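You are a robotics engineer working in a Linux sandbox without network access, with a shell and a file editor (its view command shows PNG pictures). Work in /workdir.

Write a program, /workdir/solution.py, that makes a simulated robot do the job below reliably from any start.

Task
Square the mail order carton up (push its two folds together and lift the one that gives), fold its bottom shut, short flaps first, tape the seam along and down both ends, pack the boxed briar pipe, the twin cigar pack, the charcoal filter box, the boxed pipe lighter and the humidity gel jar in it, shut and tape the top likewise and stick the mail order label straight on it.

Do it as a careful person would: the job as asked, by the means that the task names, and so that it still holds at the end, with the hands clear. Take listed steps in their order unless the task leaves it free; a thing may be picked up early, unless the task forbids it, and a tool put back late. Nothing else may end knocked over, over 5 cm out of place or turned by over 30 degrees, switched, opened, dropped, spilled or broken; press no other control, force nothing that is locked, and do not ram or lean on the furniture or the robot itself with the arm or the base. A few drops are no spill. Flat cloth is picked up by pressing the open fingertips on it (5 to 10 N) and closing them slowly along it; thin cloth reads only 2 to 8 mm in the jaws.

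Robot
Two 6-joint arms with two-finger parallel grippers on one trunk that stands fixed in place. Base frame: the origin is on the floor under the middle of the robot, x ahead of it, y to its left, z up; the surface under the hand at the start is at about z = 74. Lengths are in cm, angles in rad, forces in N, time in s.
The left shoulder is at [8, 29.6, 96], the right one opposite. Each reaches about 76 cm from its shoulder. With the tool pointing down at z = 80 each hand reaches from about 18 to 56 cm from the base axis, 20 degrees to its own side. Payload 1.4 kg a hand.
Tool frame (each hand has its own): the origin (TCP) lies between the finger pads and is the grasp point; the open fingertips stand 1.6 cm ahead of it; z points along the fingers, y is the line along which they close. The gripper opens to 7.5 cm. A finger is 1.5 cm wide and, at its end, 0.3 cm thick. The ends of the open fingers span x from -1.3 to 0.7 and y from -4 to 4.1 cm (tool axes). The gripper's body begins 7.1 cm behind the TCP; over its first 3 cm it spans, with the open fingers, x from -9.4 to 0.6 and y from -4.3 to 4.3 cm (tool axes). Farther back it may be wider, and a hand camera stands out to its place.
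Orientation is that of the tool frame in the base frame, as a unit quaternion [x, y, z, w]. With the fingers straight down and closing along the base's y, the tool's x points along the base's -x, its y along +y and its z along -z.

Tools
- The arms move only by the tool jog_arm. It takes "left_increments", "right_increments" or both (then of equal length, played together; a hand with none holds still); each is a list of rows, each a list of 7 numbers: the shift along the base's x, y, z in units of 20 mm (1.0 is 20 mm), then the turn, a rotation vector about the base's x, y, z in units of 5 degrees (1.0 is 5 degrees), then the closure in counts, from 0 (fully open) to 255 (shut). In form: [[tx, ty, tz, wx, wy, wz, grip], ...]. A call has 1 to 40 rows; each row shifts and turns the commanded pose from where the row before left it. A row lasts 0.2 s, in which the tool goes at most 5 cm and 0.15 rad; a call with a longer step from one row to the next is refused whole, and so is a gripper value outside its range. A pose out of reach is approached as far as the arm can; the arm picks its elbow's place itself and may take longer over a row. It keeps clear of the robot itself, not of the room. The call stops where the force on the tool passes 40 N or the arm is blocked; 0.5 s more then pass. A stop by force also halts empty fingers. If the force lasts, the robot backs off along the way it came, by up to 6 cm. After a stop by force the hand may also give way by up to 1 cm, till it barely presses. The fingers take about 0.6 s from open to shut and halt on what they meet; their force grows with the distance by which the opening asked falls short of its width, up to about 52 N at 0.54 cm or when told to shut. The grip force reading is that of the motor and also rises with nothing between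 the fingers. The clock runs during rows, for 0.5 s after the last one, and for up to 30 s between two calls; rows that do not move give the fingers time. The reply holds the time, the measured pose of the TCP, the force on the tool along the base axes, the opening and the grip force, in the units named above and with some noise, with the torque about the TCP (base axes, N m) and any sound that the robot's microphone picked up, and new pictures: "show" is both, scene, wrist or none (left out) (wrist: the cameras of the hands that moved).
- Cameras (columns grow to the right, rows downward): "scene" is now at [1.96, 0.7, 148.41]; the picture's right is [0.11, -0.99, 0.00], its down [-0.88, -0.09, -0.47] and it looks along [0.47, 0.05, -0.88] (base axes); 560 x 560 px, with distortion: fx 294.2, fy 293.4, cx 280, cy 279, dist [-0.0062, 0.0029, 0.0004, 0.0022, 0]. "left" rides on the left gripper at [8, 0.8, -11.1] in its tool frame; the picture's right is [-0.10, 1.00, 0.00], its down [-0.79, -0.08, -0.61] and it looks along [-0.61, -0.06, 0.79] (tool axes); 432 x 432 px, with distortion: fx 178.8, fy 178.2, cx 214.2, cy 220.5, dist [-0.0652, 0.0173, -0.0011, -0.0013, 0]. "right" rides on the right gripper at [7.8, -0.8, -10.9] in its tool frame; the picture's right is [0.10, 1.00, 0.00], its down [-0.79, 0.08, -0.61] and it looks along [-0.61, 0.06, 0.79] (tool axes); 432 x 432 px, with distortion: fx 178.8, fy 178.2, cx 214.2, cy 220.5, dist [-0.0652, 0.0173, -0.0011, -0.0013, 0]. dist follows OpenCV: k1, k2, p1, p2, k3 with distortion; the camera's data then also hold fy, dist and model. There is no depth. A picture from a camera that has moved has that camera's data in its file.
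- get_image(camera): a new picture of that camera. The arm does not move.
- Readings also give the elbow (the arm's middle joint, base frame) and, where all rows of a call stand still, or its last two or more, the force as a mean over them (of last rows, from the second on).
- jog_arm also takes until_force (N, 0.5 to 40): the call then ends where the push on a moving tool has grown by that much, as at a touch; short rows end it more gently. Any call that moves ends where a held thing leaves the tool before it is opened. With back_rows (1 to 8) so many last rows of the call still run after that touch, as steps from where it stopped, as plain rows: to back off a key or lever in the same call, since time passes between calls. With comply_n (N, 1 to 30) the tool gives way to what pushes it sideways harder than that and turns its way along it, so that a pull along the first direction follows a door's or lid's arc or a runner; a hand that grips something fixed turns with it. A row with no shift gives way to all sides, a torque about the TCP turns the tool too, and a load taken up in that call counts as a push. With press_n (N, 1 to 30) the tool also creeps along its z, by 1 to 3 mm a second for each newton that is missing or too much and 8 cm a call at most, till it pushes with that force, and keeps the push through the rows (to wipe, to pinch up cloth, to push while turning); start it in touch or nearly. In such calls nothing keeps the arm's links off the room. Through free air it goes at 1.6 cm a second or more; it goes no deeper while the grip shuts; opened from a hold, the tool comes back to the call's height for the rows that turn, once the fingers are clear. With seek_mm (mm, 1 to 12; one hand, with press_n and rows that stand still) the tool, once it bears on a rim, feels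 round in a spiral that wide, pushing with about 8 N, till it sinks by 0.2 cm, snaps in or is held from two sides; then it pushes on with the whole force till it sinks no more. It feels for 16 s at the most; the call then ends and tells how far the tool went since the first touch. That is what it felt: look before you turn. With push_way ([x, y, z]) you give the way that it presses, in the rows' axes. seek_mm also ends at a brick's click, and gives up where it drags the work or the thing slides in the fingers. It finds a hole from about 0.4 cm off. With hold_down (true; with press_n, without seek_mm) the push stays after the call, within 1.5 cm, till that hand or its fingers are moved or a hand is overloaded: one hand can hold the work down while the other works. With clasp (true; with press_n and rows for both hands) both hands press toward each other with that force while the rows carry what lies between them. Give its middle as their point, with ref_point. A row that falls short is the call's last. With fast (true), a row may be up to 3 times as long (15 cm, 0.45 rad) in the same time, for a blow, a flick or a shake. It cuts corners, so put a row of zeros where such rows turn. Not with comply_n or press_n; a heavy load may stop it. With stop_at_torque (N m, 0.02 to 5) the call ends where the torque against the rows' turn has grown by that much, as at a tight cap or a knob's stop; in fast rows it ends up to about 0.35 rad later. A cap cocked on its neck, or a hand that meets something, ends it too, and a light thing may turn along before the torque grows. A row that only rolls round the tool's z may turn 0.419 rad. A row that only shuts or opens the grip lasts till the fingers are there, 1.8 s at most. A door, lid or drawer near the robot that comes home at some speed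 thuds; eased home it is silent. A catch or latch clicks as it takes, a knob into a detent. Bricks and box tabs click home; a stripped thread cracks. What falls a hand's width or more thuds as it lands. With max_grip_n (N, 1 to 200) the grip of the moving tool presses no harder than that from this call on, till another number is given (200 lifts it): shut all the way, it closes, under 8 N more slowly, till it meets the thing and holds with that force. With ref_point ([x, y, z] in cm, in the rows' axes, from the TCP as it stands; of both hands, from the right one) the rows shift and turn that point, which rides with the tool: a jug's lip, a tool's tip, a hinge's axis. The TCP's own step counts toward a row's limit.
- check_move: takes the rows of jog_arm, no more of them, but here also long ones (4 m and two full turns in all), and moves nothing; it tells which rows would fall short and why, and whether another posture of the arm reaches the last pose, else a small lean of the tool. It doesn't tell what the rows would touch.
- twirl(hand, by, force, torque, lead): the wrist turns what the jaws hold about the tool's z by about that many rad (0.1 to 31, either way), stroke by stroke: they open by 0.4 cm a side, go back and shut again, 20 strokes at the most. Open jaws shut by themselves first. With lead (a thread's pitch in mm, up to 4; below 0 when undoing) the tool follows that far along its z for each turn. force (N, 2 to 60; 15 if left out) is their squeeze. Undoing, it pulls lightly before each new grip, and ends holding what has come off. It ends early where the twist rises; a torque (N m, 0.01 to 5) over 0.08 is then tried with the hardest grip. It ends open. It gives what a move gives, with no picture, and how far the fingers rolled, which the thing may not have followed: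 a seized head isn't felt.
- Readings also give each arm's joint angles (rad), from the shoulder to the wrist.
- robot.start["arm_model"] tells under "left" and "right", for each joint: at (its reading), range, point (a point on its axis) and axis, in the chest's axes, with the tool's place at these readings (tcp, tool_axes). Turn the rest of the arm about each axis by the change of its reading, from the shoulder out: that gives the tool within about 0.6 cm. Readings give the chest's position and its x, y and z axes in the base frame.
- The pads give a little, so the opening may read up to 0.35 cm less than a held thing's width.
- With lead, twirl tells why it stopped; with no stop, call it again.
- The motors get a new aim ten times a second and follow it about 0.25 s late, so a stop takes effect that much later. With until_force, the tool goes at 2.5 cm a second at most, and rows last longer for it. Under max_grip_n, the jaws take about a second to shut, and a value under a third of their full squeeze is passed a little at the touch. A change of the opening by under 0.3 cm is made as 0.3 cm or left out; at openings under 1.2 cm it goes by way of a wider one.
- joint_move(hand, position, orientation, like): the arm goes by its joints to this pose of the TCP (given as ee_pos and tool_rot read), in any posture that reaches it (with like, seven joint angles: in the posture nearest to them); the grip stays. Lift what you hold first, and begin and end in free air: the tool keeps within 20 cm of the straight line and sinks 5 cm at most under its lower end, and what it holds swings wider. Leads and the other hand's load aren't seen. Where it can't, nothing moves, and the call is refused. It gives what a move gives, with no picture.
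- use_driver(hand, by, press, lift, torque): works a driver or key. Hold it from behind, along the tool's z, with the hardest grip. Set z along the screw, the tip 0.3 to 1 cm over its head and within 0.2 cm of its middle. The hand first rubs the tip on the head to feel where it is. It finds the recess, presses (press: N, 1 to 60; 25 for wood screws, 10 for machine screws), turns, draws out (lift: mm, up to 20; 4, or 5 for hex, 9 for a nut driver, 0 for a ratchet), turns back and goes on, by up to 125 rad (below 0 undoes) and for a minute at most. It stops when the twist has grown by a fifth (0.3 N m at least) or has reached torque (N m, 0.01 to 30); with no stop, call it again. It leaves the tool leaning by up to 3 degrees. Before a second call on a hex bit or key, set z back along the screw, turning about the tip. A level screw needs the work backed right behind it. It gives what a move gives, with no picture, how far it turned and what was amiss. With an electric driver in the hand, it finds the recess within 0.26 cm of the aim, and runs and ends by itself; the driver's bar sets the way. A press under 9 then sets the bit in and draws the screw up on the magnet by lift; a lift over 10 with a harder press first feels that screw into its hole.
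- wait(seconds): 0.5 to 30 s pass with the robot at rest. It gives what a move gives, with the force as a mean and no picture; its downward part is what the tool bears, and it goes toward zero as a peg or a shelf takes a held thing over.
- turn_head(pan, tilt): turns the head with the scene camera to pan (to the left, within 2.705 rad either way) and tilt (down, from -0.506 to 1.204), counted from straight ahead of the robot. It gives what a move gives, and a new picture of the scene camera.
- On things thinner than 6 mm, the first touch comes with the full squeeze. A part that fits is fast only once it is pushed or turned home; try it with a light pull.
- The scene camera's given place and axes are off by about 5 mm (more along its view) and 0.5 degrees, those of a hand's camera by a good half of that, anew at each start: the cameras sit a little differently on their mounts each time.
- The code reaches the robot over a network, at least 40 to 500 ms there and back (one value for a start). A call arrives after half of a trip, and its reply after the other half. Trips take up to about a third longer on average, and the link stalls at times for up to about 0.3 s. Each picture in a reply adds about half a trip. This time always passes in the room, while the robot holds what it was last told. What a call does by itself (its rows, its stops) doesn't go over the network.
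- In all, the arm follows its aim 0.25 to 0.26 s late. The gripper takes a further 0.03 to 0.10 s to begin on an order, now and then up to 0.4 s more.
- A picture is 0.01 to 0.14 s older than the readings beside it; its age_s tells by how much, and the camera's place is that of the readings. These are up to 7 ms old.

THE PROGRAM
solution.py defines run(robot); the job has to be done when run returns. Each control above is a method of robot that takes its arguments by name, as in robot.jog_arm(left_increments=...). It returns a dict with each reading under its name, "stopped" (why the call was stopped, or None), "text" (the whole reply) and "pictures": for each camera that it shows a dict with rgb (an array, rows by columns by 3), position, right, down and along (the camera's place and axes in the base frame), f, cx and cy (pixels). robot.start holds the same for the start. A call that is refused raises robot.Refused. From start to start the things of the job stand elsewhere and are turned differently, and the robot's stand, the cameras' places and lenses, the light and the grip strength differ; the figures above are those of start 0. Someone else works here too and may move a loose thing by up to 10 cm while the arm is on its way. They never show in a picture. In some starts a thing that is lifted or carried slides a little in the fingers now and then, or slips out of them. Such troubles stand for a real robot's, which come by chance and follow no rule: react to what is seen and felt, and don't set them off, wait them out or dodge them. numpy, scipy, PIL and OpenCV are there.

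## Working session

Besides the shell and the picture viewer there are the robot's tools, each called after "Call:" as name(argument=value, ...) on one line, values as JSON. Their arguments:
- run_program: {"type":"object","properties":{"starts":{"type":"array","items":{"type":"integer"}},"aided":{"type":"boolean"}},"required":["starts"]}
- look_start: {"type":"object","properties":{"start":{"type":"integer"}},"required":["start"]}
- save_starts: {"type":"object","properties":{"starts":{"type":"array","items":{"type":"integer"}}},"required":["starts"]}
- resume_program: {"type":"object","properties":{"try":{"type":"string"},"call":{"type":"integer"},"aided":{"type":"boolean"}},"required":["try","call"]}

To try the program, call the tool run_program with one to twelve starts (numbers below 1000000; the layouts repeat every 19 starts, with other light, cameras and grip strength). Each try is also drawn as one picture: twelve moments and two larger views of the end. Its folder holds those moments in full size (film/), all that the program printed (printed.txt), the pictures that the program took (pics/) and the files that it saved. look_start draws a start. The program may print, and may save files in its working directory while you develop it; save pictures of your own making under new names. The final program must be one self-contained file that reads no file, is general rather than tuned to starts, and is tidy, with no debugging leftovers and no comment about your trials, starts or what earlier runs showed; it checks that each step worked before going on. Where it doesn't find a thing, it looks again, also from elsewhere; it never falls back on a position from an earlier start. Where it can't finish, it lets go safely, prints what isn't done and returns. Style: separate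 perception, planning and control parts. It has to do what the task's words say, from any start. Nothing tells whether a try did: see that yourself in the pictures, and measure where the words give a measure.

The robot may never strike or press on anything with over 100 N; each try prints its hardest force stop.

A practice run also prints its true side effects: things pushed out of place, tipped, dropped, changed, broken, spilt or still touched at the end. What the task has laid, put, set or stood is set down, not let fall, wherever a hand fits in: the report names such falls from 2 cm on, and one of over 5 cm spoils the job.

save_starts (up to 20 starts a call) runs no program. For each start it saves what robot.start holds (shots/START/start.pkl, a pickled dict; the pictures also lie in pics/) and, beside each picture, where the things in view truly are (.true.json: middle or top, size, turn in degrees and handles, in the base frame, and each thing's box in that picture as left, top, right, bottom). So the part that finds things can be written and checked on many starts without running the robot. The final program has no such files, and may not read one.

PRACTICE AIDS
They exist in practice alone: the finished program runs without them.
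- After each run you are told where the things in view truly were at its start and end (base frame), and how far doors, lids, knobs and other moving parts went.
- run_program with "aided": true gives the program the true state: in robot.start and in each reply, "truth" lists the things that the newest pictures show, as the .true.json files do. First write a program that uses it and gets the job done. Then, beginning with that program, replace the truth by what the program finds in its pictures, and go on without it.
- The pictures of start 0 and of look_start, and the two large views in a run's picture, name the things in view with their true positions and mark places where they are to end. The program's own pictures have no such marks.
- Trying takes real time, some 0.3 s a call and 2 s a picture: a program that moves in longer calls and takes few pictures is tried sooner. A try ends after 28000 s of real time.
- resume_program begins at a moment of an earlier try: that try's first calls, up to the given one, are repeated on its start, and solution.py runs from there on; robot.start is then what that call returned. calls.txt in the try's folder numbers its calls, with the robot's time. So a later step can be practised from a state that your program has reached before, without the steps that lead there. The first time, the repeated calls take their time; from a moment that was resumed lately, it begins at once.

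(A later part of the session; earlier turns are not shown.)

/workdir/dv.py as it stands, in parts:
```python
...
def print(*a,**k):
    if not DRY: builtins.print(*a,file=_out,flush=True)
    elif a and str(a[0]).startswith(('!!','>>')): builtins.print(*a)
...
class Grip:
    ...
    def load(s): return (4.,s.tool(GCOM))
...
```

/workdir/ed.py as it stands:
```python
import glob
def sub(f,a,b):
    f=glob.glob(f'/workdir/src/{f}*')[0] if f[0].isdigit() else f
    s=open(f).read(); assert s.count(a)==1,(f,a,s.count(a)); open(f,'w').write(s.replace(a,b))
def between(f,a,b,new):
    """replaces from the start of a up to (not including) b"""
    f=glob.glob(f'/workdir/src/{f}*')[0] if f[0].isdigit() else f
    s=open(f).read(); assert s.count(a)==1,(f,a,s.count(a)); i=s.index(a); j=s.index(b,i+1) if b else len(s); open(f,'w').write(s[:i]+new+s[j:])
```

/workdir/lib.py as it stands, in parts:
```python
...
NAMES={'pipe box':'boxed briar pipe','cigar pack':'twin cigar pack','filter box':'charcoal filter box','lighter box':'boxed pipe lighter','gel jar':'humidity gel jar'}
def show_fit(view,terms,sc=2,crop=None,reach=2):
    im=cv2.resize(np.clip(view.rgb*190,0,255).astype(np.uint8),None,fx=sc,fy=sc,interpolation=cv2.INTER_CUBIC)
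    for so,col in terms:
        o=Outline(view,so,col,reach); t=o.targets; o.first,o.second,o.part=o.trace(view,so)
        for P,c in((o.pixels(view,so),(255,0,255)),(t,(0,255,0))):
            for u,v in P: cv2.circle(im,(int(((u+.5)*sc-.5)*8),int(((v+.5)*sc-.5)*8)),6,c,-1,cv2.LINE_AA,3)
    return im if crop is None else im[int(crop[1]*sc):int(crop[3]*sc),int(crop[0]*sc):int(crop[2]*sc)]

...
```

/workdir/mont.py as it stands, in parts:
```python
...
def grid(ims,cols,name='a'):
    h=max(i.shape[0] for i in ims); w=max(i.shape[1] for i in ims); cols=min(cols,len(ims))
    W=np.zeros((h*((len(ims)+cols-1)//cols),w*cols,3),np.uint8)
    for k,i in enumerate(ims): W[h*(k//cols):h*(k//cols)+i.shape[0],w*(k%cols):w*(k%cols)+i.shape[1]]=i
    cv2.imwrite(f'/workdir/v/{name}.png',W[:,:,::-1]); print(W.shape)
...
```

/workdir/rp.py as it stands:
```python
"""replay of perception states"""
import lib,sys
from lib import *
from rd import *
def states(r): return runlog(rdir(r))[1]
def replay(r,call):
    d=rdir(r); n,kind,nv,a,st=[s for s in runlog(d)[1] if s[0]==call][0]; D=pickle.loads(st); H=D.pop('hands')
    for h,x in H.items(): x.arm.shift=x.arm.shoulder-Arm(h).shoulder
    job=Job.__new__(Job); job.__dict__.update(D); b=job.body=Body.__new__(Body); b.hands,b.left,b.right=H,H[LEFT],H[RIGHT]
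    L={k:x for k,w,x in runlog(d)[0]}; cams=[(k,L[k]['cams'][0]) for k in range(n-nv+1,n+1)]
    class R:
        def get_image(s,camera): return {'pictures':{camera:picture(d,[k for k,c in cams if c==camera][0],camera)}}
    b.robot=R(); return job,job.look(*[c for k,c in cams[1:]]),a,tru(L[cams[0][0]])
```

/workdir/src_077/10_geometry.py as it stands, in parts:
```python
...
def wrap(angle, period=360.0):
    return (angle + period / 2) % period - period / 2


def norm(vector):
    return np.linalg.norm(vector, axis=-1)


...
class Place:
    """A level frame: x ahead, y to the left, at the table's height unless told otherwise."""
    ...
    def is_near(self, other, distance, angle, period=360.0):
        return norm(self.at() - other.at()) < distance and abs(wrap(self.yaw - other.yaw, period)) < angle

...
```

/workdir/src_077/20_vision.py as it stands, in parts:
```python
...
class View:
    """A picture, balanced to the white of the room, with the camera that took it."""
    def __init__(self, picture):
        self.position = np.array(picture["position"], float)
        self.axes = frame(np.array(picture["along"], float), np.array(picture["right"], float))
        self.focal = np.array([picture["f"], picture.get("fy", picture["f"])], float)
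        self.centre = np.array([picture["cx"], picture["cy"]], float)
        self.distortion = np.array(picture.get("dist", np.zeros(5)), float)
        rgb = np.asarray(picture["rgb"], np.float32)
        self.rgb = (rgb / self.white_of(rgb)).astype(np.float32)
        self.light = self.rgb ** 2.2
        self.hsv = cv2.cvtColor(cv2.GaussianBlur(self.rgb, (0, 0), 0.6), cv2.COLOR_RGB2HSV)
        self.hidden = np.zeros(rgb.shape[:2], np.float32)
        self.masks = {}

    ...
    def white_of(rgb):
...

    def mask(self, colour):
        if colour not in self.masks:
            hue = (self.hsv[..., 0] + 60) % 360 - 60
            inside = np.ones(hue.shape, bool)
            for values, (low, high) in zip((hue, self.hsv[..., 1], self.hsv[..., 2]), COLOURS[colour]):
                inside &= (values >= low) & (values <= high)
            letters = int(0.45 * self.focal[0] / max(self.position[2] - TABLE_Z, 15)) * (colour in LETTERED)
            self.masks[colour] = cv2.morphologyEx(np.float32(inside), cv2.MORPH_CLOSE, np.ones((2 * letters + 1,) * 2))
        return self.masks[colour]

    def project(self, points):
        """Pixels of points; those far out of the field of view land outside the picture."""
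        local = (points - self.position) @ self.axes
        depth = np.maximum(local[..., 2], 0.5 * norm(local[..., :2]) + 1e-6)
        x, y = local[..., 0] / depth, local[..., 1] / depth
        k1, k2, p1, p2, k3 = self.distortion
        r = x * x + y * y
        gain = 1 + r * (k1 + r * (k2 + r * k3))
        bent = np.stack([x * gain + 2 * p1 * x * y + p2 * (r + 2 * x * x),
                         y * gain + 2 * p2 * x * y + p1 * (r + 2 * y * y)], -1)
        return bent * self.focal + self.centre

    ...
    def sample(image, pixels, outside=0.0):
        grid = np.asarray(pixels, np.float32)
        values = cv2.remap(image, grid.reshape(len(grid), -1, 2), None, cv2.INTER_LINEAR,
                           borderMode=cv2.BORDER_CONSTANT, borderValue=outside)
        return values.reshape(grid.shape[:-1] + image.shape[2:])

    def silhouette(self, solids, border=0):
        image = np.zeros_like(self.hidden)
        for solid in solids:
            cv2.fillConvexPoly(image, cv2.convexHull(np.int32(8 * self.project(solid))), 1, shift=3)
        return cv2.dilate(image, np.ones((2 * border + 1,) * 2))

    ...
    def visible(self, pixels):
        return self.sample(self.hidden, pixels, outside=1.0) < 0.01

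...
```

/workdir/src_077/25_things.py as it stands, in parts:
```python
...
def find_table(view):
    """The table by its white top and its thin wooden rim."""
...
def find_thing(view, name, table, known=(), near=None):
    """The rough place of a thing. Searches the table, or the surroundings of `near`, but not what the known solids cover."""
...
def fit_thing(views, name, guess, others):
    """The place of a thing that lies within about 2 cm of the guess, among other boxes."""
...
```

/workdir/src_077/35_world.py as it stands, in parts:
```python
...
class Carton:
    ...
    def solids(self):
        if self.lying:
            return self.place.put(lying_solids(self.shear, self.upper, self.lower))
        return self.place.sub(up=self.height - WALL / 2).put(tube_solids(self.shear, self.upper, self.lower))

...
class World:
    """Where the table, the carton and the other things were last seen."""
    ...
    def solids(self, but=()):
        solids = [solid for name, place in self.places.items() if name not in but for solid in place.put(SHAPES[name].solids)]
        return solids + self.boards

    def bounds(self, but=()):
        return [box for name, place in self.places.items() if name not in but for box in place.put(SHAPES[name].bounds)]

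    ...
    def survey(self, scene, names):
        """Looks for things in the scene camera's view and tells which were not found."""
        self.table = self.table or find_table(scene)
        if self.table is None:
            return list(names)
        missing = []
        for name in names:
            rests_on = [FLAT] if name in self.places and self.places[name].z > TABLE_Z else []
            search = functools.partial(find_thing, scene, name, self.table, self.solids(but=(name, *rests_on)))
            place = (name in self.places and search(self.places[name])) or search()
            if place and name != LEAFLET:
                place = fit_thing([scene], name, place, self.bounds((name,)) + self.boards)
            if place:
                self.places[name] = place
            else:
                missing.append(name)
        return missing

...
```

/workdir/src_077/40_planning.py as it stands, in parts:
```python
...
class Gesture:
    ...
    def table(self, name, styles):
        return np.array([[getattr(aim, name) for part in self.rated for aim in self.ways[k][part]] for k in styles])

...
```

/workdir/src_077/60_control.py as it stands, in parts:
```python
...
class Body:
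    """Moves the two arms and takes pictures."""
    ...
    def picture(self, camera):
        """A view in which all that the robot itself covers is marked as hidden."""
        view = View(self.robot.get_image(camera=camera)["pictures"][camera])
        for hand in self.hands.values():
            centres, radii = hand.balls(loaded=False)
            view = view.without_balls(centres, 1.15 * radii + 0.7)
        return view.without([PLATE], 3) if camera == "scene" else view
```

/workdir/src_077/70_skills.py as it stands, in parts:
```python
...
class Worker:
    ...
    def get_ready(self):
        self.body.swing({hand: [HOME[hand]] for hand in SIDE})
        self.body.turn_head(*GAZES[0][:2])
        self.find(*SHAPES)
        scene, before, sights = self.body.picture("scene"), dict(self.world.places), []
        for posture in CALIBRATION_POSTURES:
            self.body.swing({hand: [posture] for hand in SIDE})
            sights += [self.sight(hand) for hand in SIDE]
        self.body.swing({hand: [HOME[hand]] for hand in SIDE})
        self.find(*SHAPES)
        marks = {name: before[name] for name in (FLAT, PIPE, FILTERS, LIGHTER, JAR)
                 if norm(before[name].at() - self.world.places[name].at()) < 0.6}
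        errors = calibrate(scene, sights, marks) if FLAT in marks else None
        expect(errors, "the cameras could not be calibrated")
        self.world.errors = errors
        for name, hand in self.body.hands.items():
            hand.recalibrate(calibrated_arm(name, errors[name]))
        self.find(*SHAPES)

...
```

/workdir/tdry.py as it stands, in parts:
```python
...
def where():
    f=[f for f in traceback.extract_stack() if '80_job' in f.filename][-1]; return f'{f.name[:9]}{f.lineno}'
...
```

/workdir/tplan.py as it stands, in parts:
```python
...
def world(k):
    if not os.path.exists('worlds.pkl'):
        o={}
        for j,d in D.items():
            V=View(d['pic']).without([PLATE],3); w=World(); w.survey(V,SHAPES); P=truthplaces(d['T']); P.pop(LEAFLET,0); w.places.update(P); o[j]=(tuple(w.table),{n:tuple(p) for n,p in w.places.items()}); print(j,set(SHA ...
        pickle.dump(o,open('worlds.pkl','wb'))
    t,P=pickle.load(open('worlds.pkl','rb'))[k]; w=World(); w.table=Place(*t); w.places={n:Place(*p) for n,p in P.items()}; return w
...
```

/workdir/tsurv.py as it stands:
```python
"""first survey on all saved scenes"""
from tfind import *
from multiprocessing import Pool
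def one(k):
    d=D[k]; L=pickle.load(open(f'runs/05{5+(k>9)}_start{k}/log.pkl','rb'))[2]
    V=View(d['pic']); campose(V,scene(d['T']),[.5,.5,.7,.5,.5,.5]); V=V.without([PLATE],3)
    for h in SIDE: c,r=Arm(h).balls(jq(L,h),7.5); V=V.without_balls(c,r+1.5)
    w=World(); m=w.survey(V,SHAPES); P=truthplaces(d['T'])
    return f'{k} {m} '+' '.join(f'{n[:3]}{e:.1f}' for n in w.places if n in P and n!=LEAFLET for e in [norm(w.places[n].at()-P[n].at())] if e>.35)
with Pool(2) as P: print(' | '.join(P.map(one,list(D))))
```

View /workdir/v/a.png

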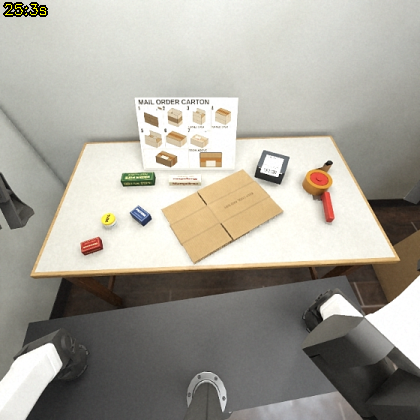

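```bash
cd /workdir && export OMP_NUM_THREADS=1; cat src/30_calibration.py; cat tcal.py | head -50; cat rd.py; python3 m.py - 0.75 5 077_25:3,5,6,8,9,11,12,14,15
```

```text
# ======================================================================================
# Perception: calibration of the cameras and arms
# ======================================================================================

HEAD_DOUBT = (0.5, 0.5, 0.9, 0.5, 0.5, 0.5)
JOINT_DOUBT, SHIFT_DOUBT, MOUNT_DOUBT = (0.2, 0.25, 0.25, 2.5, 2.5, 2.5), (0.1,) * 3, (0.25, 0.25, 0.4, 0.28, 0.28, 0.28)
ARM_DOUBT = JOINT_DOUBT + SHIFT_DOUBT + MOUNT_DOUBT


def corrected(view, errors):
    """The view with its camera shifted and turned, both in the camera's own axes."""
    return view.seen_from(view.position + view.axes @ errors[:3], view.axes @ from_rotvec(np.radians(errors[3:])))


@functools.lru_cache(maxsize=None)
def middle_postures(hand):
    arm = Arm(hand)
    joints, _ = arm.posture(arm.shoulder + rot_z(np.array([-30, 0, 30])) @ (36, 0, -11), np.array([DOWN] * 3))
    return joints, arm.chain(joints)[0].mean(0)


def calibrated_arm(hand, errors):
    """The readings are right on average in the middle of the arm's range; the wrist is off."""
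    offsets = np.radians(errors[:6] + 0.31 * errors[4] * np.eye(6)[0])
    joints, middle = middle_postures(hand)
    return Arm(hand, offsets, middle - Arm(hand).chain(joints + offsets)[0].mean(0) + errors[6:9])


@dataclass
class Sight:
    """A picture of a hand's camera, with the joint readings that go with it."""
    hand: str
    view: View
    joints: np.ndarray

    def corrected(self, errors):
        arm = calibrated_arm(self.hand, errors)
        read_tcp, read_axes, _, _ = Arm(self.hand).chain(self.joints)
        tcp, axes, _, _ = arm.chain(self.joints + arm.offsets)
        change = axes @ read_axes.T
        view = self.view.seen_from(tcp + change @ (self.view.position - read_tcp), change @ self.view.axes)
        return corrected(view, errors[9:])


def calibrate(scene, sights, places):
    """Finds the errors that make all cameras agree about where the things lie.

    Gives the errors by camera, or None if the views could not be matched.
    """
    def shown(view):
        return [name for name in places if name == FLAT or view.visible(view.project(places[name].at()[None])).all()]

    def terms(view, names, spots):
        return [term for name in names for term in outline_terms(view, name, spots[name])]

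    def hand_terms(hand, errors, spots):
        return [term for sight in sights if sight.hand == hand
                for term in terms(sight.corrected(errors), shown(sight.view), spots)]

    def all_terms(values):
        spots = {name: Place(*spot) for name, spot in zip(places, values[36:].reshape(-1, 3))}
        return (terms(corrected(scene, values[:6]), places, spots) + hand_terms(LEFT, values[6:21], spots)
                + hand_terms(RIGHT, values[21:36], spots))

    loose = JOINT_DOUBT + (0.7,) * 3
    rough = [fit_outlines(lambda values: hand_terms(hand, np.r_[values, np.zeros(6)], places),
                          np.zeros(9), loose, (30, 22, 15, 10, 7, 5)) for hand in SIDE]
    spots = np.ravel([[*place] for place in places.values()])
    guess = np.r_[np.zeros(6), rough[0].values, np.zeros(6), rough[1].values, np.zeros(6), spots]
    fit = fit_outlines(all_terms, guess, HEAD_DOUBT + ARM_DOUBT * 2 + (3, 3, 5) * len(places), (5, 4, 3, 2),
                       prior=np.r_[np.zeros(36), spots])
    if min(part.support for part in rough) < 0.15 or fit.support < 0.45:
        return None
    return {"scene": fit.values[:6], LEFT: fit.values[6:21], RIGHT: fit.values[21:36]}


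from tfind import *; import sys
O=[o for o in pickle.load(open('wr.pkl','rb')) if o['k']>=10 and o['sup']>.52 and o['spread'][:3].max()<.25]
def masked(pic,d):
    V=View(pic); V.hidden=V.silhouette([PLATE],3) if V.position[2]>140 else V.hidden
    for h in SIDE: c,r=Arm(h).balls(jq(d,h),7.5); V.hide_balls(c,r*1.15+.6)
    return V
sel=eval(sys.argv[1]); E=[]
for k in range(10,19):
    L=pickle.load(open(f'runs/056_start{k}/log.pkl','rb')); V=masked(L[2]['pictures']['scene'],L[2]); tb=find_table(V); known=[]; P={}
    for n in SHAPES:
        p=find_thing(V,n,tb,known)
        if p: known+=p.put(SHAPES[n].solids); P[n]=p
    t0=time.time(); T=truthplaces(D[k]['T'])
    c=calibrate(V,[Sight(h,masked(L[3+i]['pictures'][h],L[3+i]),jq(L[3+i],h)) for i in sel for h in SIDE],{n:P[n] for n in P if n in(FLAT,PIPE,FILTERS,LIGHTER,JAR)})
    if c is None: print(k,'fail'); continue
    V2=corrected(V,c['scene']); V3=copy.copy(V); campose(V3,scene(D[k]['T']),[.5,.5,.7,.5,.5,.5]); out=[]
    for h in SIDE:
        e=[]
        for o in O:
            if (o['k'],o['h'])==(k,h):
                W=Sight(h,V.seen_from(o['p0'],o['R0']),o['q']).corrected(c[h]); t,R,_,_=Arm(h).chain(o['q']); lev=o['R0'].T@(t+1.6*R[:,2]-o['p0'])
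                e.append(o['p']+o['R']@lev-W.position-W.axes@lev)
        out+=[np.median(e,0),np.median(norm(e-np.median(e,0))).round(2)]; E.append(np.median(e,0))
    p=T[FLAT].at(0,-8); se=p-V2.on_level(V3.project(p),74)[0]; E[-1]=E[-1]-se; E[-2]=E[-2]-se
    print(k,len(P),se,*out,np.array([f.support for f in(c['dbg'][0],*c['dbg'][1])]),round(time.time()-t0,1))
print(sel,np.sqrt(np.mean(np.square(E),0)))
import glob,pickle,functools,json,cv2
@functools.lru_cache(None)
def runlog(d): return pickle.load(open(d+'/log.pkl','rb'))
@functools.lru_cache(None)
def picmap(d):
    M={}
    for cam in('scene','left','right'):
        F=sorted(glob.glob(f'{d}/pics/*_{cam}.png'),key=lambda p:int(p.split('/')[-1].split('_')[0]))
        C=[n for n,w,r in runlog(d)[0] if cam in r['cams']]
        M.update({(n,cam):f for n,f in zip(C[::-1],F[::-1])})
    return M
def rdir(r):
    run,st=r.split('_') if '_' in r else (sorted(glob.glob('/workdir/runs/*'))[-1].split('/')[-1][:3],r); return f'/workdir/runs/{int(run):03d}_start{st}'
def picture(d,n,cam):
    f=picmap(d)[n,cam]; return {**json.load(open(f[:-3]+'json')),'rgb':cv2.imread(f)[:,:,::-1]}
(420, 420, 3)
```

View /workdir/v/a.png

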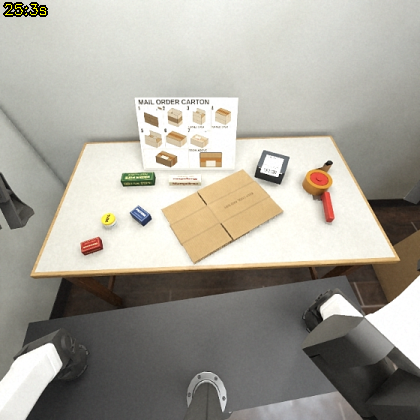

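Call:
save_starts(starts=[100,101,102,103,104,105,106,107,108,109,110,111,112,113,114,115,116,117,118,119])

```text
shots/100: start.pkl, pics/000_scene.true.json, pics/000_right.true.json, pics/000_left.true.json
shots/101: start.pkl, pics/000_scene.true.json, pics/000_right.true.json, pics/000_left.true.json
shots/102: start.pkl, pics/000_scene.true.json, pics/000_right.true.json, pics/000_left.true.json
shots/103: start.pkl, pics/000_scene.true.json, pics/000_right.true.json, pics/000_left.true.json
shots/104: start.pkl, pics/000_scene.true.json, pics/000_right.true.json, pics/000_left.true.json
shots/105: start.pkl, pics/000_scene.true.json, pics/000_right.true.json, pics/000_left.true.json
shots/106: start.pkl, pics/000_scene.true.json, pics/000_right.true.json, pics/000_left.true.json
shots/107: start.pkl, pics/000_scene.true.json, pics/000_right.true.json, pics/000_left.true.json
shots/108: start.pkl, pics/000_scene.true.json, pics/000_right.true.json, pics/000_left.true.json
shots/109: start.pkl, pics/000_scene.true.json, pics/000_right.true.json, pics/000_left.true.json
shots/110: start.pkl, pics/000_scene.true.json, pics/000_right.true.json, pics/000_left.true.json
shots/111: start.pkl, pics/000_scene.true.json, pics/000_right.true.json, pics/000_left.true.json
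shots/112: start.pkl, pics/000_scene.true.json, pics/000_right.true.json, pics/000_left.true.json
shots/113: start.pkl, pics/000_scene.true.json, pics/000_right.true.json, pics/000_left.true.json
shots/114: start.pkl, pics/000_scene.true.json, pics/000_right.true.json, pics/000_left.true.json
shots/115: start.pkl, pics/000_scene.true.json, pics/000_right.true.json, pics/000_left.true.json
shots/116: start.pkl, pics/000_scene.true.json, pics/000_right.true.json, pics/000_left.true.json
shots/117: start.pkl, pics/000_scene.true.json, pics/000_right.true.json, pics/000_left.true.json
shots/118: start.pkl, pics/000_scene.true.json, pics/000_right.true.json, pics/000_left.true.json
shots/119: start.pkl, pics/000_scene.true.json, pics/000_right.true.json, pics/000_left.true.json
```

```bash
cd /workdir; ls shots | tr '\n' ' '; ls shots/100 shots/100/pics; cat tfind.py | head -50; cat lib.py
```

```text
0 1 10 100 101 102 103 104 105 106 107 108 109 11 110 111 112 113 114 115 116 117 118 119 12 13 14 15 16 17 18 2 3 4 5 6 7 8 9 shots/100:
pics
start.pkl

shots/100/pics:
000_left.json
000_left.png
000_left.true.json
000_right.json
000_right.png
000_right.true.json
000_scene.json
000_scene.png
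000_scene.true.json
from idf import *; import time, lib
def truthplaces(T):
    a,b=np.array(T['back wall']['pivot']),np.array(T['left wall']['centre']); yaw=heading(a-b)+90; c=a+29.49*rot_z(yaw)@Y
    P={n:Place(*T[m]['centre'][:2],T[m]['yaw']) for n,m in NAMES.items()}; P[FLAT]=Place(c[0],c[1],yaw)
    for n,m,o in((GUN,'red tape gun',0),(FEEDER,'label',90),(LEAFLET,'leaflet',90)):
        if m in T: P[n]=Place(*T[m]['centre'][:2],T[m]['yaw']+o)
    return P
if __name__=='__main__':
  print(list(SHAPES))
  for k,d in D.items():
    L=pickle.load(open(f'runs/05{5+(k>9)}_start{k}/log.pkl','rb'))[2]; t0=time.time()
    V=View(d['pic']); campose(V,scene(d['T']),[.5,.5,.7,.5,.5,.5]); V.hidden=V.silhouette([PLATE],3)
    for h in SIDE: c,r=Arm(h).balls(jq(L,h),7.5); V.hide_balls(c,r+1.5)
    tb=find_table(V); known=[]; P=truthplaces(d['T']); out=f'{lib.DBG[1]:.2f}'
    for n in SHAPES:
        p=find_thing(V,n,tb,known)
        out+=f' |{lib.DBG[0]*9.9:.0f}{lib.DBG[1]*9.4:.0f}'
        if p is None: out+=' ---NONE--'; continue
        known+=p.put(SHAPES[n].solids)
        out+=f'{norm(p.at()-P[n].at()):4.1f} {wrap(p.yaw-P[n].yaw,SHAPES[n].period):5.1f}' if n in P else f'({tb.local(p.at())[0]:3.0f} {p.yaw-tb.yaw:4.0f})'
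    print(f'{k:2d}',out,round(time.time()-t0,1))
"""dev: loads src parts into one namespace"""
import glob
for _f in sorted(glob.glob('/workdir/src/*.py')): exec(compile(open(_f).read(),_f,'exec'))
import pickle
from mont import grid,label as caption
np.set_printoptions(precision=2,suppress=True,linewidth=190)
NAMES={'pipe box':'boxed briar pipe','cigar pack':'twin cigar pack','filter box':'charcoal filter box','lighter box':'boxed pipe lighter','gel jar':'humidity gel jar'}
def show_fit(view,terms,sc=2,crop=None,reach=2):
    im=cv2.resize(np.clip(view.rgb*190,0,255).astype(np.uint8),None,fx=sc,fy=sc,interpolation=cv2.INTER_CUBIC)
    for so,col in terms:
        o=Outline(view,so,col,reach); t=o.targets; o.first,o.second,o.part=o.trace(view,so)
        for P,c in((o.pixels(view,so),(255,0,255)),(t,(0,255,0))):
            for u,v in P: cv2.circle(im,(int(((u+.5)*sc-.5)*8),int(((v+.5)*sc-.5)*8)),6,c,-1,cv2.LINE_AA,3)
    return im if crop is None else im[int(crop[1]*sc):int(crop[3]*sc),int(crop[0]*sc):int(crop[2]*sc)]

def good_solids(n): return SHAPES[n].solids
def jq(d,h): return np.array(d[h+'_joint angles'])[[0,1,3,4,5,6]]
def tru(d): return {t['name'].replace('mail order ','').replace('carton ',''):t for t in d.get('truth',[])}
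def placed(solids,x,y,yaw): return Place(x,y,yaw).put(solids)
```

Call:
save_starts(starts=[120,121,122,123,124,125,126,127,128,129,130,131,132,133,134,135,136,137,138,139])

```text
shots/120: start.pkl, pics/000_scene.true.json, pics/000_right.true.json, pics/000_left.true.json
shots/121: start.pkl, pics/000_scene.true.json, pics/000_right.true.json, pics/000_left.true.json
shots/122: start.pkl, pics/000_scene.true.json, pics/000_right.true.json, pics/000_left.true.json
shots/123: start.pkl, pics/000_scene.true.json, pics/000_right.true.json, pics/000_left.true.json
shots/124: start.pkl, pics/000_scene.true.json, pics/000_right.true.json, pics/000_left.true.json
shots/125: start.pkl, pics/000_scene.true.json, pics/000_right.true.json, pics/000_left.true.json
shots/126: start.pkl, pics/000_scene.true.json, pics/000_right.true.json, pics/000_left.true.json
shots/127: start.pkl, pics/000_scene.true.json, pics/000_right.true.json, pics/000_left.true.json
shots/128: start.pkl, pics/000_scene.true.json, pics/000_right.true.json, pics/000_left.true.json
shots/129: start.pkl, pics/000_scene.true.json, pics/000_right.true.json, pics/000_left.true.json
shots/130: start.pkl, pics/000_scene.true.json, pics/000_right.true.json, pics/000_left.true.json
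shots/131: start.pkl, pics/000_scene.true.json, pics/000_right.true.json, pics/000_left.true.json
shots/132: start.pkl, pics/000_scene.true.json, pics/000_right.true.json, pics/000_left.true.json
shots/133: start.pkl, pics/000_scene.true.json, pics/000_right.true.json, pics/000_left.true.json
shots/134: start.pkl, pics/000_scene.true.json, pics/000_right.true.json, pics/000_left.true.json
shots/135: start.pkl, pics/000_scene.true.json, pics/000_right.true.json, pics/000_left.true.json
shots/136: start.pkl, pics/000_scene.true.json, pics/000_right.true.json, pics/000_left.true.json
shots/137: start.pkl, pics/000_scene.true.json, pics/000_right.true.json, pics/000_left.true.json
shots/138: start.pkl, pics/000_scene.true.json, pics/000_right.true.json, pics/000_left.true.json
shots/139: start.pkl, pics/000_scene.true.json, pics/000_right.true.json, pics/000_left.true.json
```

Call:
save_starts(starts=[140,141,142,143,144,145,146,147,148,149,150,151,152,153,154,155,156,157,158,159])

```text
shots/140: start.pkl, pics/000_scene.true.json, pics/000_right.true.json, pics/000_left.true.json
shots/141: start.pkl, pics/000_scene.true.json, pics/000_right.true.json, pics/000_left.true.json
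shots/142: start.pkl, pics/000_scene.true.json, pics/000_right.true.json, pics/000_left.true.json
shots/143: start.pkl, pics/000_scene.true.json, pics/000_right.true.json, pics/000_left.true.json
shots/144: start.pkl, pics/000_scene.true.json, pics/000_right.true.json, pics/000_left.true.json
shots/145: start.pkl, pics/000_scene.true.json, pics/000_right.true.json, pics/000_left.true.json
shots/146: start.pkl, pics/000_scene.true.json, pics/000_right.true.json, pics/000_left.true.json
shots/147: start.pkl, pics/000_scene.true.json, pics/000_right.true.json, pics/000_left.true.json
shots/148: start.pkl, pics/000_scene.true.json, pics/000_right.true.json, pics/000_left.true.json
shots/149: start.pkl, pics/000_scene.true.json, pics/000_right.true.json, pics/000_left.true.json
shots/150: start.pkl, pics/000_scene.true.json, pics/000_right.true.json, pics/000_left.true.json
shots/151: start.pkl, pics/000_scene.true.json, pics/000_right.true.json, pics/000_left.true.json
shots/152: start.pkl, pics/000_scene.true.json, pics/000_right.true.json, pics/000_left.true.json
shots/153: start.pkl, pics/000_scene.true.json, pics/000_right.true.json, pics/000_left.true.json
shots/154: start.pkl, pics/000_scene.true.json, pics/000_right.true.json, pics/000_left.true.json
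shots/155: start.pkl, pics/000_scene.true.json, pics/000_right.true.json, pics/000_left.true.json
shots/156: start.pkl, pics/000_scene.true.json, pics/000_right.true.json, pics/000_left.true.json
shots/157: start.pkl, pics/000_scene.true.json, pics/000_right.true.json, pics/000_left.true.json
shots/158: start.pkl, pics/000_scene.true.json, pics/000_right.true.json, pics/000_left.true.json
shots/159: start.pkl, pics/000_scene.true.json, pics/000_right.true.json, pics/000_left.true.json
```

Call:
save_starts(starts=[160,161,162,163,164,165,166,167,168,169,170,171,172,173,174,175,176,177,178,25])

```text
shots/160: start.pkl, pics/000_scene.true.json, pics/000_right.true.json, pics/000_left.true.json
shots/161: start.pkl, pics/000_scene.true.json, pics/000_right.true.json, pics/000_left.true.json
shots/162: start.pkl, pics/000_scene.true.json, pics/000_right.true.json, pics/000_left.true.json
shots/163: start.pkl, pics/000_scene.true.json, pics/000_right.true.json, pics/000_left.true.json
shots/164: start.pkl, pics/000_scene.true.json, pics/000_right.true.json, pics/000_left.true.json
shots/165: start.pkl, pics/000_scene.true.json, pics/000_right.true.json, pics/000_left.true.json
shots/166: start.pkl, pics/000_scene.true.json, pics/000_right.true.json, pics/000_left.true.json
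shots/167: start.pkl, pics/000_scene.true.json, pics/000_right.true.json, pics/000_left.true.json
shots/168: start.pkl, pics/000_scene.true.json, pics/000_right.true.json, pics/000_left.true.json
shots/169: start.pkl, pics/000_scene.true.json, pics/000_right.true.json, pics/000_left.true.json
shots/170: start.pkl, pics/000_scene.true.json, pics/000_right.true.json, pics/000_left.true.json
shots/171: start.pkl, pics/000_scene.true.json, pics/000_right.true.json, pics/000_left.true.json
shots/172: start.pkl, pics/000_scene.true.json, pics/000_right.true.json, pics/000_left.true.json
shots/173: start.pkl, pics/000_scene.true.json, pics/000_right.true.json, pics/000_left.true.json
shots/174: start.pkl, pics/000_scene.true.json, pics/000_right.true.json, pics/000_left.true.json
shots/175: start.pkl, pics/000_scene.true.json, pics/000_right.true.json, pics/000_left.true.json
shots/176: start.pkl, pics/000_scene.true.json, pics/000_right.true.json, pics/000_left.true.json
shots/177: start.pkl, pics/000_scene.true.json, pics/000_right.true.json, pics/000_left.true.json
shots/178: start.pkl, pics/000_scene.true.json, pics/000_right.true.json, pics/000_left.true.json
shots/25: start.pkl, pics/000_scene.true.json, pics/000_right.true.json, pics/000_left.true.json
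```

```bash
cd /workdir && export OMP_NUM_THREADS=1; cat > tshot.py <<'EOF'
"""survey on the saved start pictures"""
import sys,os
from lib import *
from multiprocessing import Pool
WP=pickle.load(open('worlds.pkl','rb'))
def shot(k):
    s=pickle.load(open(f'shots/{k}/start.pkl','rb'))
    b=Body(type('R',(),{'start':s,'get_image':staticmethod(lambda camera:s)})); return b.picture('scene'),{n:Place(*p) for n,p in WP[k%19][1].items()},s
def one(k):
    V,P,_=shot(k); w=World(); m=w.survey(V,SHAPES); o=[]
    if w.table is None: return f'{k} NOTABLE'
    off=np.median([w.places[n].at()-P[n].at() for n in w.places if n in P],0)
    if not w.table.is_near(Place(*WP[k%19][0]),5,3): o.append('TABLE')
    for n in P:
        vis=V.visible(V.project(np.vstack(P[n].put(SHAPES[n].solids)))).mean()
        if n in m and vis>.8: o.append('-'+n[:3])
        if n not in m:
            e=norm(w.places[n].at()-P[n].at()-off); a=abs(wrap(w.places[n].yaw-P[n].yaw,180))*(n!=JAR)
            if e>(1.2 if n in GOODS else 2.5 if n!=LEAFLET else 4) or a>8: o.append(f'{n[:3]}{e:.1f}/{a:.0f}'+'h'*int(vis<.8))
    return f'{k} '+' '.join(o) if o else ''
KS=sorted(int(k) for k in os.listdir('shots'))
if __name__=='__main__':
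    with Pool(2) as P: print(' | '.join(filter(None,P.map(one,eval(sys.argv[1]) if sys.argv[1:] else KS))))
EOF
time python3 tshot.py; cat > t.py <<'EOF'
from tshot import *
ims=[]
for k in KS:
    V,P,s=shot(k); px=V.project(P[CIGARS].at(up=1.3))
    if V.visible(V.project(np.vstack(P[CIGARS].put(SHAPES[CIGARS].solids)))).mean()<.8: continue
    h=np.median(V.sample(V.hsv,V.project(P[CIGARS].put([SHAPES[CIGARS].inside])[0])),0)
    im=cv2.resize(cv2.getRectSubPix(np.asarray(s['pictures']['scene']['rgb']),(76,60),tuple(px)),None,fx=2,fy=2)
    ims.append((h[1],caption(im,f'{k} {h[1]:.2f}')))
ims.sort(key=lambda t:t[0]); print(len(ims),np.round([i[0] for i in ims],2)); grid([i[1] for i in ims[:24]+ims[-3:]],9)
EOF
python3 t.py
```

```text
0 NOTABLE | 2 NOTABLE | 4 lea19.9/0h | 8 lea2.0/15h | 10 lea18.7/8h | 12 lea0.9/15h | 15 lea1.5/15h | 16 TABLE | 17 tap0.8/11h lea2.9/22h | 25 -cig | 104 fil1.9/88h | 106 NOTABLE | 107 lea20.0/0h | 111 NOTABLE | 112 tap1.5/11 lea3.6/22h | 113 NOTABLE | 118 lea20.9/0h | 119 lig92.2/32h | 123 lea21.1/8h | 126 NOTABLE | 127 lea1.2/9h | 130 lea2.3/8h | 131 tap1.8/10 lea19.4/15h | 137 lea19.7/8h | 145 lea1.1/8h | 146 lea0.9/8h | 149 lea19.2/0h | 150 lea18.0/15h | 153 lea21.3/0h | 155 NOTABLE | 156 lea20.7/1h | 163 NOTABLE | 164 lea21.1/0h | 165 NOTABLE | 167 lea2.3/8h | 168 lea2.1/15h | 169 tap1.3/11h lea19.9/15h | 170 NOTABLE | 171 NOTABLE | 173 cig45.8/87h | 175 lea18.9/0h | 176 fla1.2/89h
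69 [0.01 0.06 0.09 0.09 0.1  0.1  0.1  0.1  0.1  0.11 0.11 0.11 0.11 0.12 0.12 0.12 0.12 0.12 0.12 0.13 0.13 0.13 0.13 0.13 0.13 0.13 0.13 0.13 0.13 0.13 0.13 0.13 0.14 0.14 0.14 0.14 0.14
 0.14 0.14 0.14 0.14 0.14 0.14 0.14 0.14 0.15 0.15 0.15 0.15 0.15 0.15 0.15 0.15 0.16 0.16 0.16 0.16 0.16 0.16 0.16 0.16 0.16 0.17 0.17 0.17 0.18 0.18 0.2  0.2 ]
(360, 1368, 3)
real	0m42.089s
user	1m18.142s
sys	0m3.375s
```

View /workdir/v/a.png

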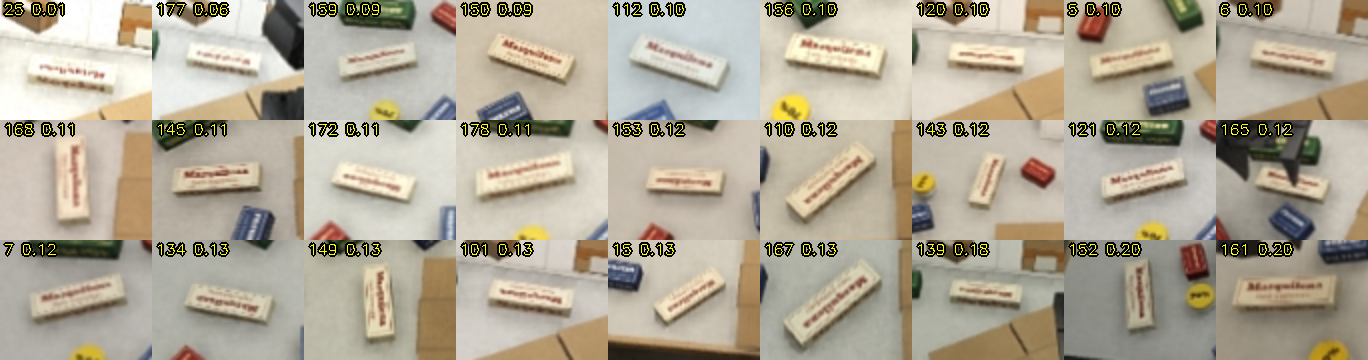

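```bash
cd /workdir && export OMP_NUM_THREADS=1; cat > t.py <<'EOF'
from tshot import *
import lib
for k in (25,177):
    V,P,s=shot(k); R=np.float32(s['pictures']['scene']['rgb'])
    print(k,np.percentile(V.sample(R,V.project(P[CIGARS].put([SHAPES[CIGARS].inside])[0])),(25,50,75),axis=0).round().tolist(),np.percentile(V.sample(R,V.project(P[CIGARS].put([SHAPES[CIGARS].outside[:,0]*1.3])[0])),(25,50,75),axis=0).round().tolist(),View.white_of(R))
fo=lib.fit_outlines; F=[]
def f2(*a,**k): r=fo(*a,**k); F.append((a[1],r)); return r
lib.fit_outlines=f2; ims=[]
for k in (0,2,16,106,111,113,126,155,163,165,170,171):
    V,P,s=shot(k); find_table(V); g,r=F[-1]; print(k,np.round(g),r.values.round(),'%.2f'%r.support,np.round(WP[k%19][0]))
    ims.append(caption(cv2.resize(show_fit(V,[(Place(*r.values).put([TABLE_TOP]),'white')],1)*(1-.5*V.hidden[...,None]),None,fx=.6,fy=.6).astype(np.uint8),str(k)))
grid(ims[3:11],4)
EOF
python3 t.py
```

```text
25 [[219.0, 216.0, 204.0], [234.0, 231.0, 218.0], [246.0, 245.0, 234.0]] [[207.0, 204.0, 191.0], [241.0, 239.0, 226.0], [250.0, 247.0, 236.0]] [253.14 250.18 237.73]
177 [[228.0, 222.0, 206.0], [238.0, 236.0, 224.0], [254.0, 253.0, 237.0]] [[219.0, 220.0, 215.0], [228.0, 231.0, 226.0], [237.0, 238.0, 229.0]] [231.69 234.96 231.34]
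0 [114. -28.  26.] [115. -28.  27.] 0.05 [54. -9.  5.]
2 [63. 58.  4.] [63. 59.  5.] 0.23 [68. -5.  5.]
16 [ 69.  35. -12.] [ 69.  37. -13.] 0.36 [ 55. -26. -13.]
106 [54. -3. -2.] [54. -3. -2.] 0.29 [53. -3. -2.]
111 [67. 38. -9.] [ 68.  39. -12.] 0.24 [ 55. -26. -13.]
113 [109.  15.  42.] [109.  15.  42.] 0.02 [ 59. -16.   2.]
126 [92. 24. 58.] [93. 25. 58.] 0.05 [ 48. -20. -10.]
155 [58. -2. 10.] [59. -4. 10.] 0.16 [59. -4. 10.]
163 [118. -26.  -2.] [121. -26.  -2.] 0.08 [53. -3. -2.]
165 [ 54. -27.   0.] [ 54. -25.   0.] 0.19 [54. -3.  0.]
170 [108.  23.  46.] [109.  23.  49.] 0.05 [ 59. -16.   2.]
171 [109.  -4. -44.] [111.  -4. -45.] 0.05 [54. -9.  5.]
(672, 1344, 3)
```

View /workdir/v/a.png

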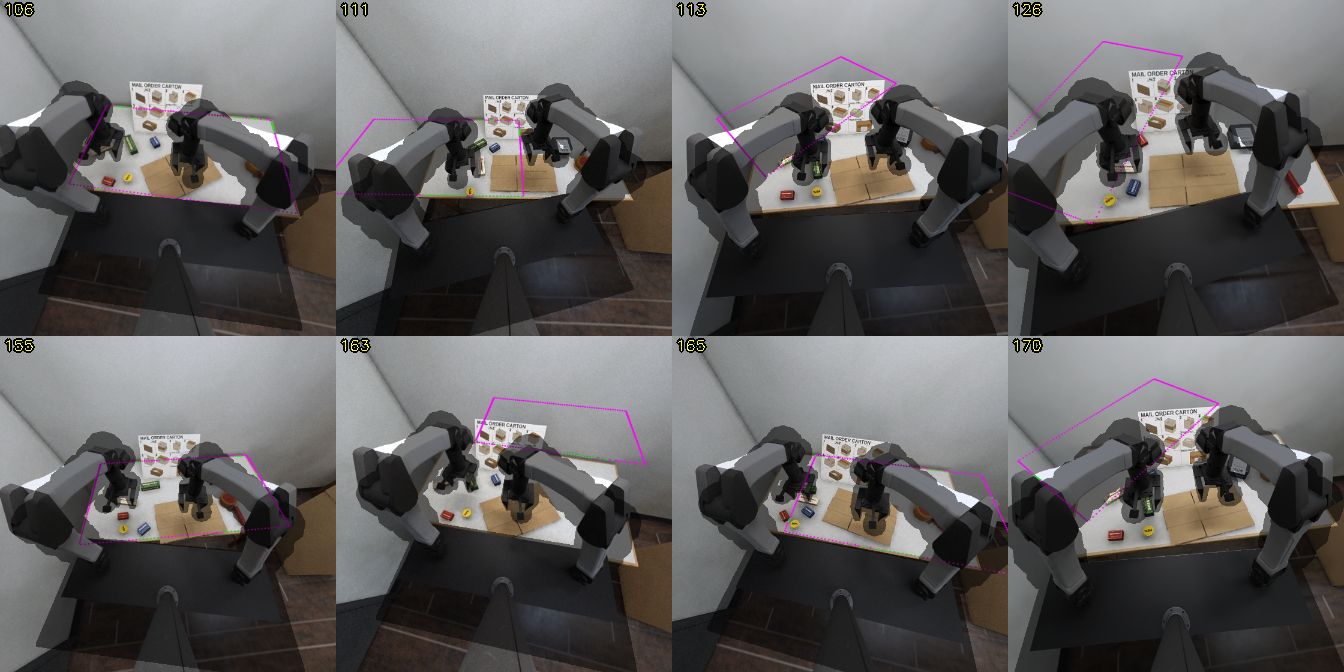

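```bash
cd /workdir && export OMP_NUM_THREADS=1; cat > e.py <<'EOF'
from ed import *
sub('20','''    "dark": ''','''    "brand": ((-20, 20), (0.17, 1), (0.15, 9)),
    "dark": ''')
between('20','''    def mask(self, colour):''','''    def project(''','''    def brush(self, radius):
        """A square of pixels that reaches about so far on the table."""
        return np.ones((2 * int(radius * self.focal[0] / max(self.position[2] - TABLE_Z, 15)) + 1,) * 2)

    def mask(self, colour):
        """Where a colour shows. Ivory counts only round a red brand name, and there it may be bleached by the light."""
        if colour not in self.masks:
            hue = (self.hsv[..., 0] + 60) % 360 - 60
            inside = np.ones_like(hue)
            for values, (low, high) in zip((hue, self.hsv[..., 1], self.hsv[..., 2]), COLOURS[colour]):
                inside *= (values >= low) & (values <= high)
            if colour == "ivory":
                far, close = (cv2.dilate(self.mask("brand"), self.brush(radius)) for radius in (3.5, 1.5))
                inside = np.maximum(inside * far, self.bleached * close)
            self.masks[colour] = cv2.morphologyEx(inside, cv2.MORPH_CLOSE, self.brush(0.45 * (colour in LETTERED)))
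        return self.masks[colour]

''')
sub('20','''        self.rgb = (rgb / self.white_of(rgb)).astype(np.float32)
''','''        self.rgb = (rgb / self.white_of(rgb)).astype(np.float32)
        self.bleached = (rgb.max(-1) > 252) & (self.rgb.mean(-1) > 1)
''')
between('35','''            search = functools.partial(find_thing''','''        return missing''','''            for near in [self.places[name], None] if name in self.places else [None]:
                place = find_thing(scene, name, self.table, self.solids(but=(name, *rests_on)), near)
                if place and name != LEAFLET:
                    place = fit_thing([scene], name, place, self.bounds((name,)) + self.boards)
                if place:
                    self.places[name] = place
                    break
            else:
                missing.append(name)
''')
sub('70','''        self.world.errors = errors
''','''        self.world.errors, self.world.table = errors, None
''')
EOF
python3 e.py; cat > t.py <<'EOF'
from rp import *
S=[s for s in states('077_25')]
ims=[]
fo=lib.fit_outlines
def f2(*a,**k): r=fo(*a,**k); print('%.2f'%r.support,end=' '); return r
lib.fit_outlines=f2
for c in [s[0] for s in S][:4]:
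    job,views,a,T=replay('077_25',c); v=views[0]; t=T.get(NAMES[CIGARS]); w=job.world
    print(c,w.survey(v,SHAPES),w.places[CIGARS].at()-t['centre'],w.places[PIPE].at()-T[NAMES[PIPE]]['centre'])
    x,y=np.int32(v.project(np.array(t['centre']))); s=np.s_[max(y-50,0):max(y-50,0)+100,max(x-70,0):max(x-70,0)+140]
    ims+=[cv2.resize(np.uint8(np.clip(i[s],0,1)*255),None,fx=2.2,fy=2.2,interpolation=0) for i in (np.dstack([v.mask('ivory'),v.mask('brand'),v.bleached]),)]
grid(ims,4)
EOF
python3 t.py;  python3 tshot.py | tr '|' '\n' | grep -E "cig|fil|lig|fla|gel|pip"; python3 tsurv.py
```

```text
0.45 0.56 0.80 0.86 0.81 0.96 1.00 1.00 0.46 3 [] [-2.99 -0.88 -1.3 ] [-2.66  0.16 -1.9 ]
0.33 0.33 0.82 0.86 0.81 0.96 1.00 1.00 0.60 18 ['flat carton'] [-2.77  1.13 -1.3 ] [-2.66  0.17 -1.9 ]
0.67 0.27 0.27 0.91 0.77 1.00 0.96 0.78 21 ['tape gun', 'label feeder'] [-1.32  1.39 -1.3 ] [-0.95  1.2  -1.9 ]
0.62 0.42 0.42 0.84 0.93 0.88 1.00 0.97 0.75 24 ['tape gun'] [-2.82  0.37 -1.3 ] [-3.   -0.37 -1.9 ]
(220, 1232, 3)
 5 -cig 
 6 -cig 
 9 cig4.8/1 
 12 lea1.0/15h cig1.5/1h 
 14 cig1.8/0 
 102 -cig 
 103 cig1.2/2 
 104 fil1.8/88h 
 119 lig92.2/32h 
 120 -cig 
 131 tap1.8/10 lea19.3/15h -cig 
 133 cig2.2/1h 
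 137 lea19.7/8h -cig 
 139 -cig 
 142 -cig 
 143 -cig 
 151 -cig 
 154 cig5.7/0 
 162 cig3.2/1 
 176 fla1.2/89h
0 []  | 1 []  | 2 [] gel0.5 | 3 ['cigar pack']  | 4 []  | 5 ['tape gun', 'cigar pack'] lab0.4 | 6 ['cigar pack']  | 7 [] gel0.5 cig2.1 | 8 ['cigar pack']  | 9 []  | 10 []  | 11 ['cigar pack'] tap0.4 | 12 []  | 13 []  | 14 []  | 15 ['tape gun'] cig0.5 | 16 []  | 17 ['tape gun', 'label feeder']  | 18 [] tap0.7
```

View /workdir/v/a.png

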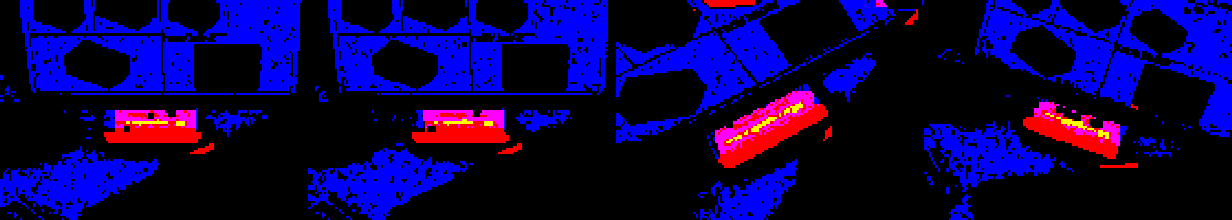

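```bash
cd /workdir && export OMP_NUM_THREADS=1; cat > t.py <<'EOF'
from tshot import *
o=[]
for k in KS:
    V,P,s=shot(k)
    if V.visible(V.project(np.vstack(P[CIGARS].put(SHAPES[CIGARS].solids)))).mean()<.8: continue
    m=V.silhouette(P[CIGARS].put(SHAPES[CIGARS].solids),1)>0; h=V.hsv[m]; hue=np.where(h[:,1]>.13,(h[:,0]+60)%360-60,99)
    T=Place(*WP[k%19][0]); rim=(V.silhouette(T.put([TABLE_TOP]),8)-cv2.erode(V.silhouette(T.put([TABLE_TOP])),np.ones((9,9))))*(1-V.hidden)>0; h=V.hsv[rim]; h=h[(h[:,1]>.13)&(h[:,2]>.45)]
    o.append((k,*np.percentile(hue,(4,10)),*np.percentile((h[:,0]+60)%360-60,(3,50))))
o=np.array(o); print(np.int32(o[np.argsort(-o[:,1])][:14].T)); print(np.int32(o[np.argsort(o[:,3])][:20].T))
EOF
python3 t.py
```

```text
[[142 120 102 139   6 161 165 140 137   5 166  11 103 143]
 [ 26  24  23  23  23  22  22  22  22  22  22  22  22  22]
 [ 30  28  26  25  26  27  26  25  25  25  25  25  25  24]
 [ 28  31  30  30  30  29  29  30  29  31  29  30  30  31]
 [ 33  34  33  32  33  33  32  34  33  34  34  34  34  34]]
[[ 13 123 142 154 152 141 121 137 165 161 158  14 136   7 118 114 168   9 166 145]
 [ 21  21  26  21  19  21  20  22  22  22  21  21  17  21  20  18  17  21  22  17]
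 [ 24  25  30  24  22  25  23  25  26  27  24  25  22  25  24  22  21  25  25  21]
 [ 28  28  28  28  28  29  29  29  29  29  29  29  29  29  29  29  29  29  29  30]
 [ 31  33  33  32  32  32  32  33  32  33  33  32  33  32  33  33  33  32  34  33]]
```

```bash
cd /workdir && export OMP_NUM_THREADS=1; cat > e.py <<'EOF'
from ed import *
sub('20','''    "brand": ((-20, 20), (0.17, 1), (0.15, 9)),
''','''    "print": ((-20, 25), (0.12, 1), (0.15, 9)),
''')
sub('20','''Ivory counts only round a red brand name, and there it may be bleached by the light.''','''Round its red print, ivory may be bleached by the light.''')
between('20','''                far, close = ''','''            self.masks[colour] = ''','''                inside = np.maximum(inside, self.bleached * cv2.dilate(self.mask("print"), self.brush(1.7)))
''')
EOF
python3 e.py; cat > t.py <<'EOF'
from rp import *
import inspect
exec(inspect.getsource(lib.find_thing).replace("    return Place(","    if name==CIGARS: print('SC %.2f next %.2f'%(scores.max(),scores[:,norm(spots-spots[spot])>9].max()),end=' ')\n    return Place("),lib.__dict__)
for c in (3,18,21,24):
    job,views,a,T=replay('077_25',c); v=views[0]; t=T.get(NAMES[CIGARS]); w=job.world; w.places.pop(CIGARS,0)
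    print(c,w.survey(v,SHAPES),w.places[CIGARS].at()-t['centre'],w.places[PIPE].at()-T[NAMES[PIPE]]['centre'])
job,views,a,T=replay('077_25',18); v=views[0]; p=job.world.places[FLAT]
grid([show_fit(v,[(p.put(SHAPES[FLAT].solids),'card')],4,(200,210,400,370))],1)
EOF
python3 t.py;  python3 tshot.py | tr '|' '\n' | grep -E "cig|fil|lig|fla|gel|pip"; python3 tsurv.py
```

```text
SC 0.78 next 0.60 3 [] [-2.74  1.11 -1.3 ] [-2.66  0.16 -1.9 ]
SC 0.78 next 0.60 18 ['flat carton'] [-2.76  1.11 -1.3 ] [-2.66  0.17 -1.9 ]
SC 0.82 next 0.29 21 ['tape gun', 'label feeder'] [-1.32  1.43 -1.3 ] [-0.95  1.2  -1.9 ]
SC 0.75 next 0.65 24 ['tape gun'] [-2.81  0.37 -1.3 ] [-3.   -0.37 -1.9 ]
(640, 800, 3)
 104 fil1.9/88h 
 119 lig92.2/32h 
 173 cig45.8/87h 
 176 fla1.2/89h
0 []  | 1 []  | 2 [] gel0.5 | 3 []  | 4 []  | 5 ['tape gun'] lab0.4 | 6 []  | 7 [] gel0.5 | 8 []  | 9 []  | 10 []  | 11 [] tap0.4 cig0.4 | 12 []  | 13 []  | 14 []  | 15 ['tape gun']  | 16 []  | 17 ['tape gun', 'label feeder']  | 18 [] tap0.7
```

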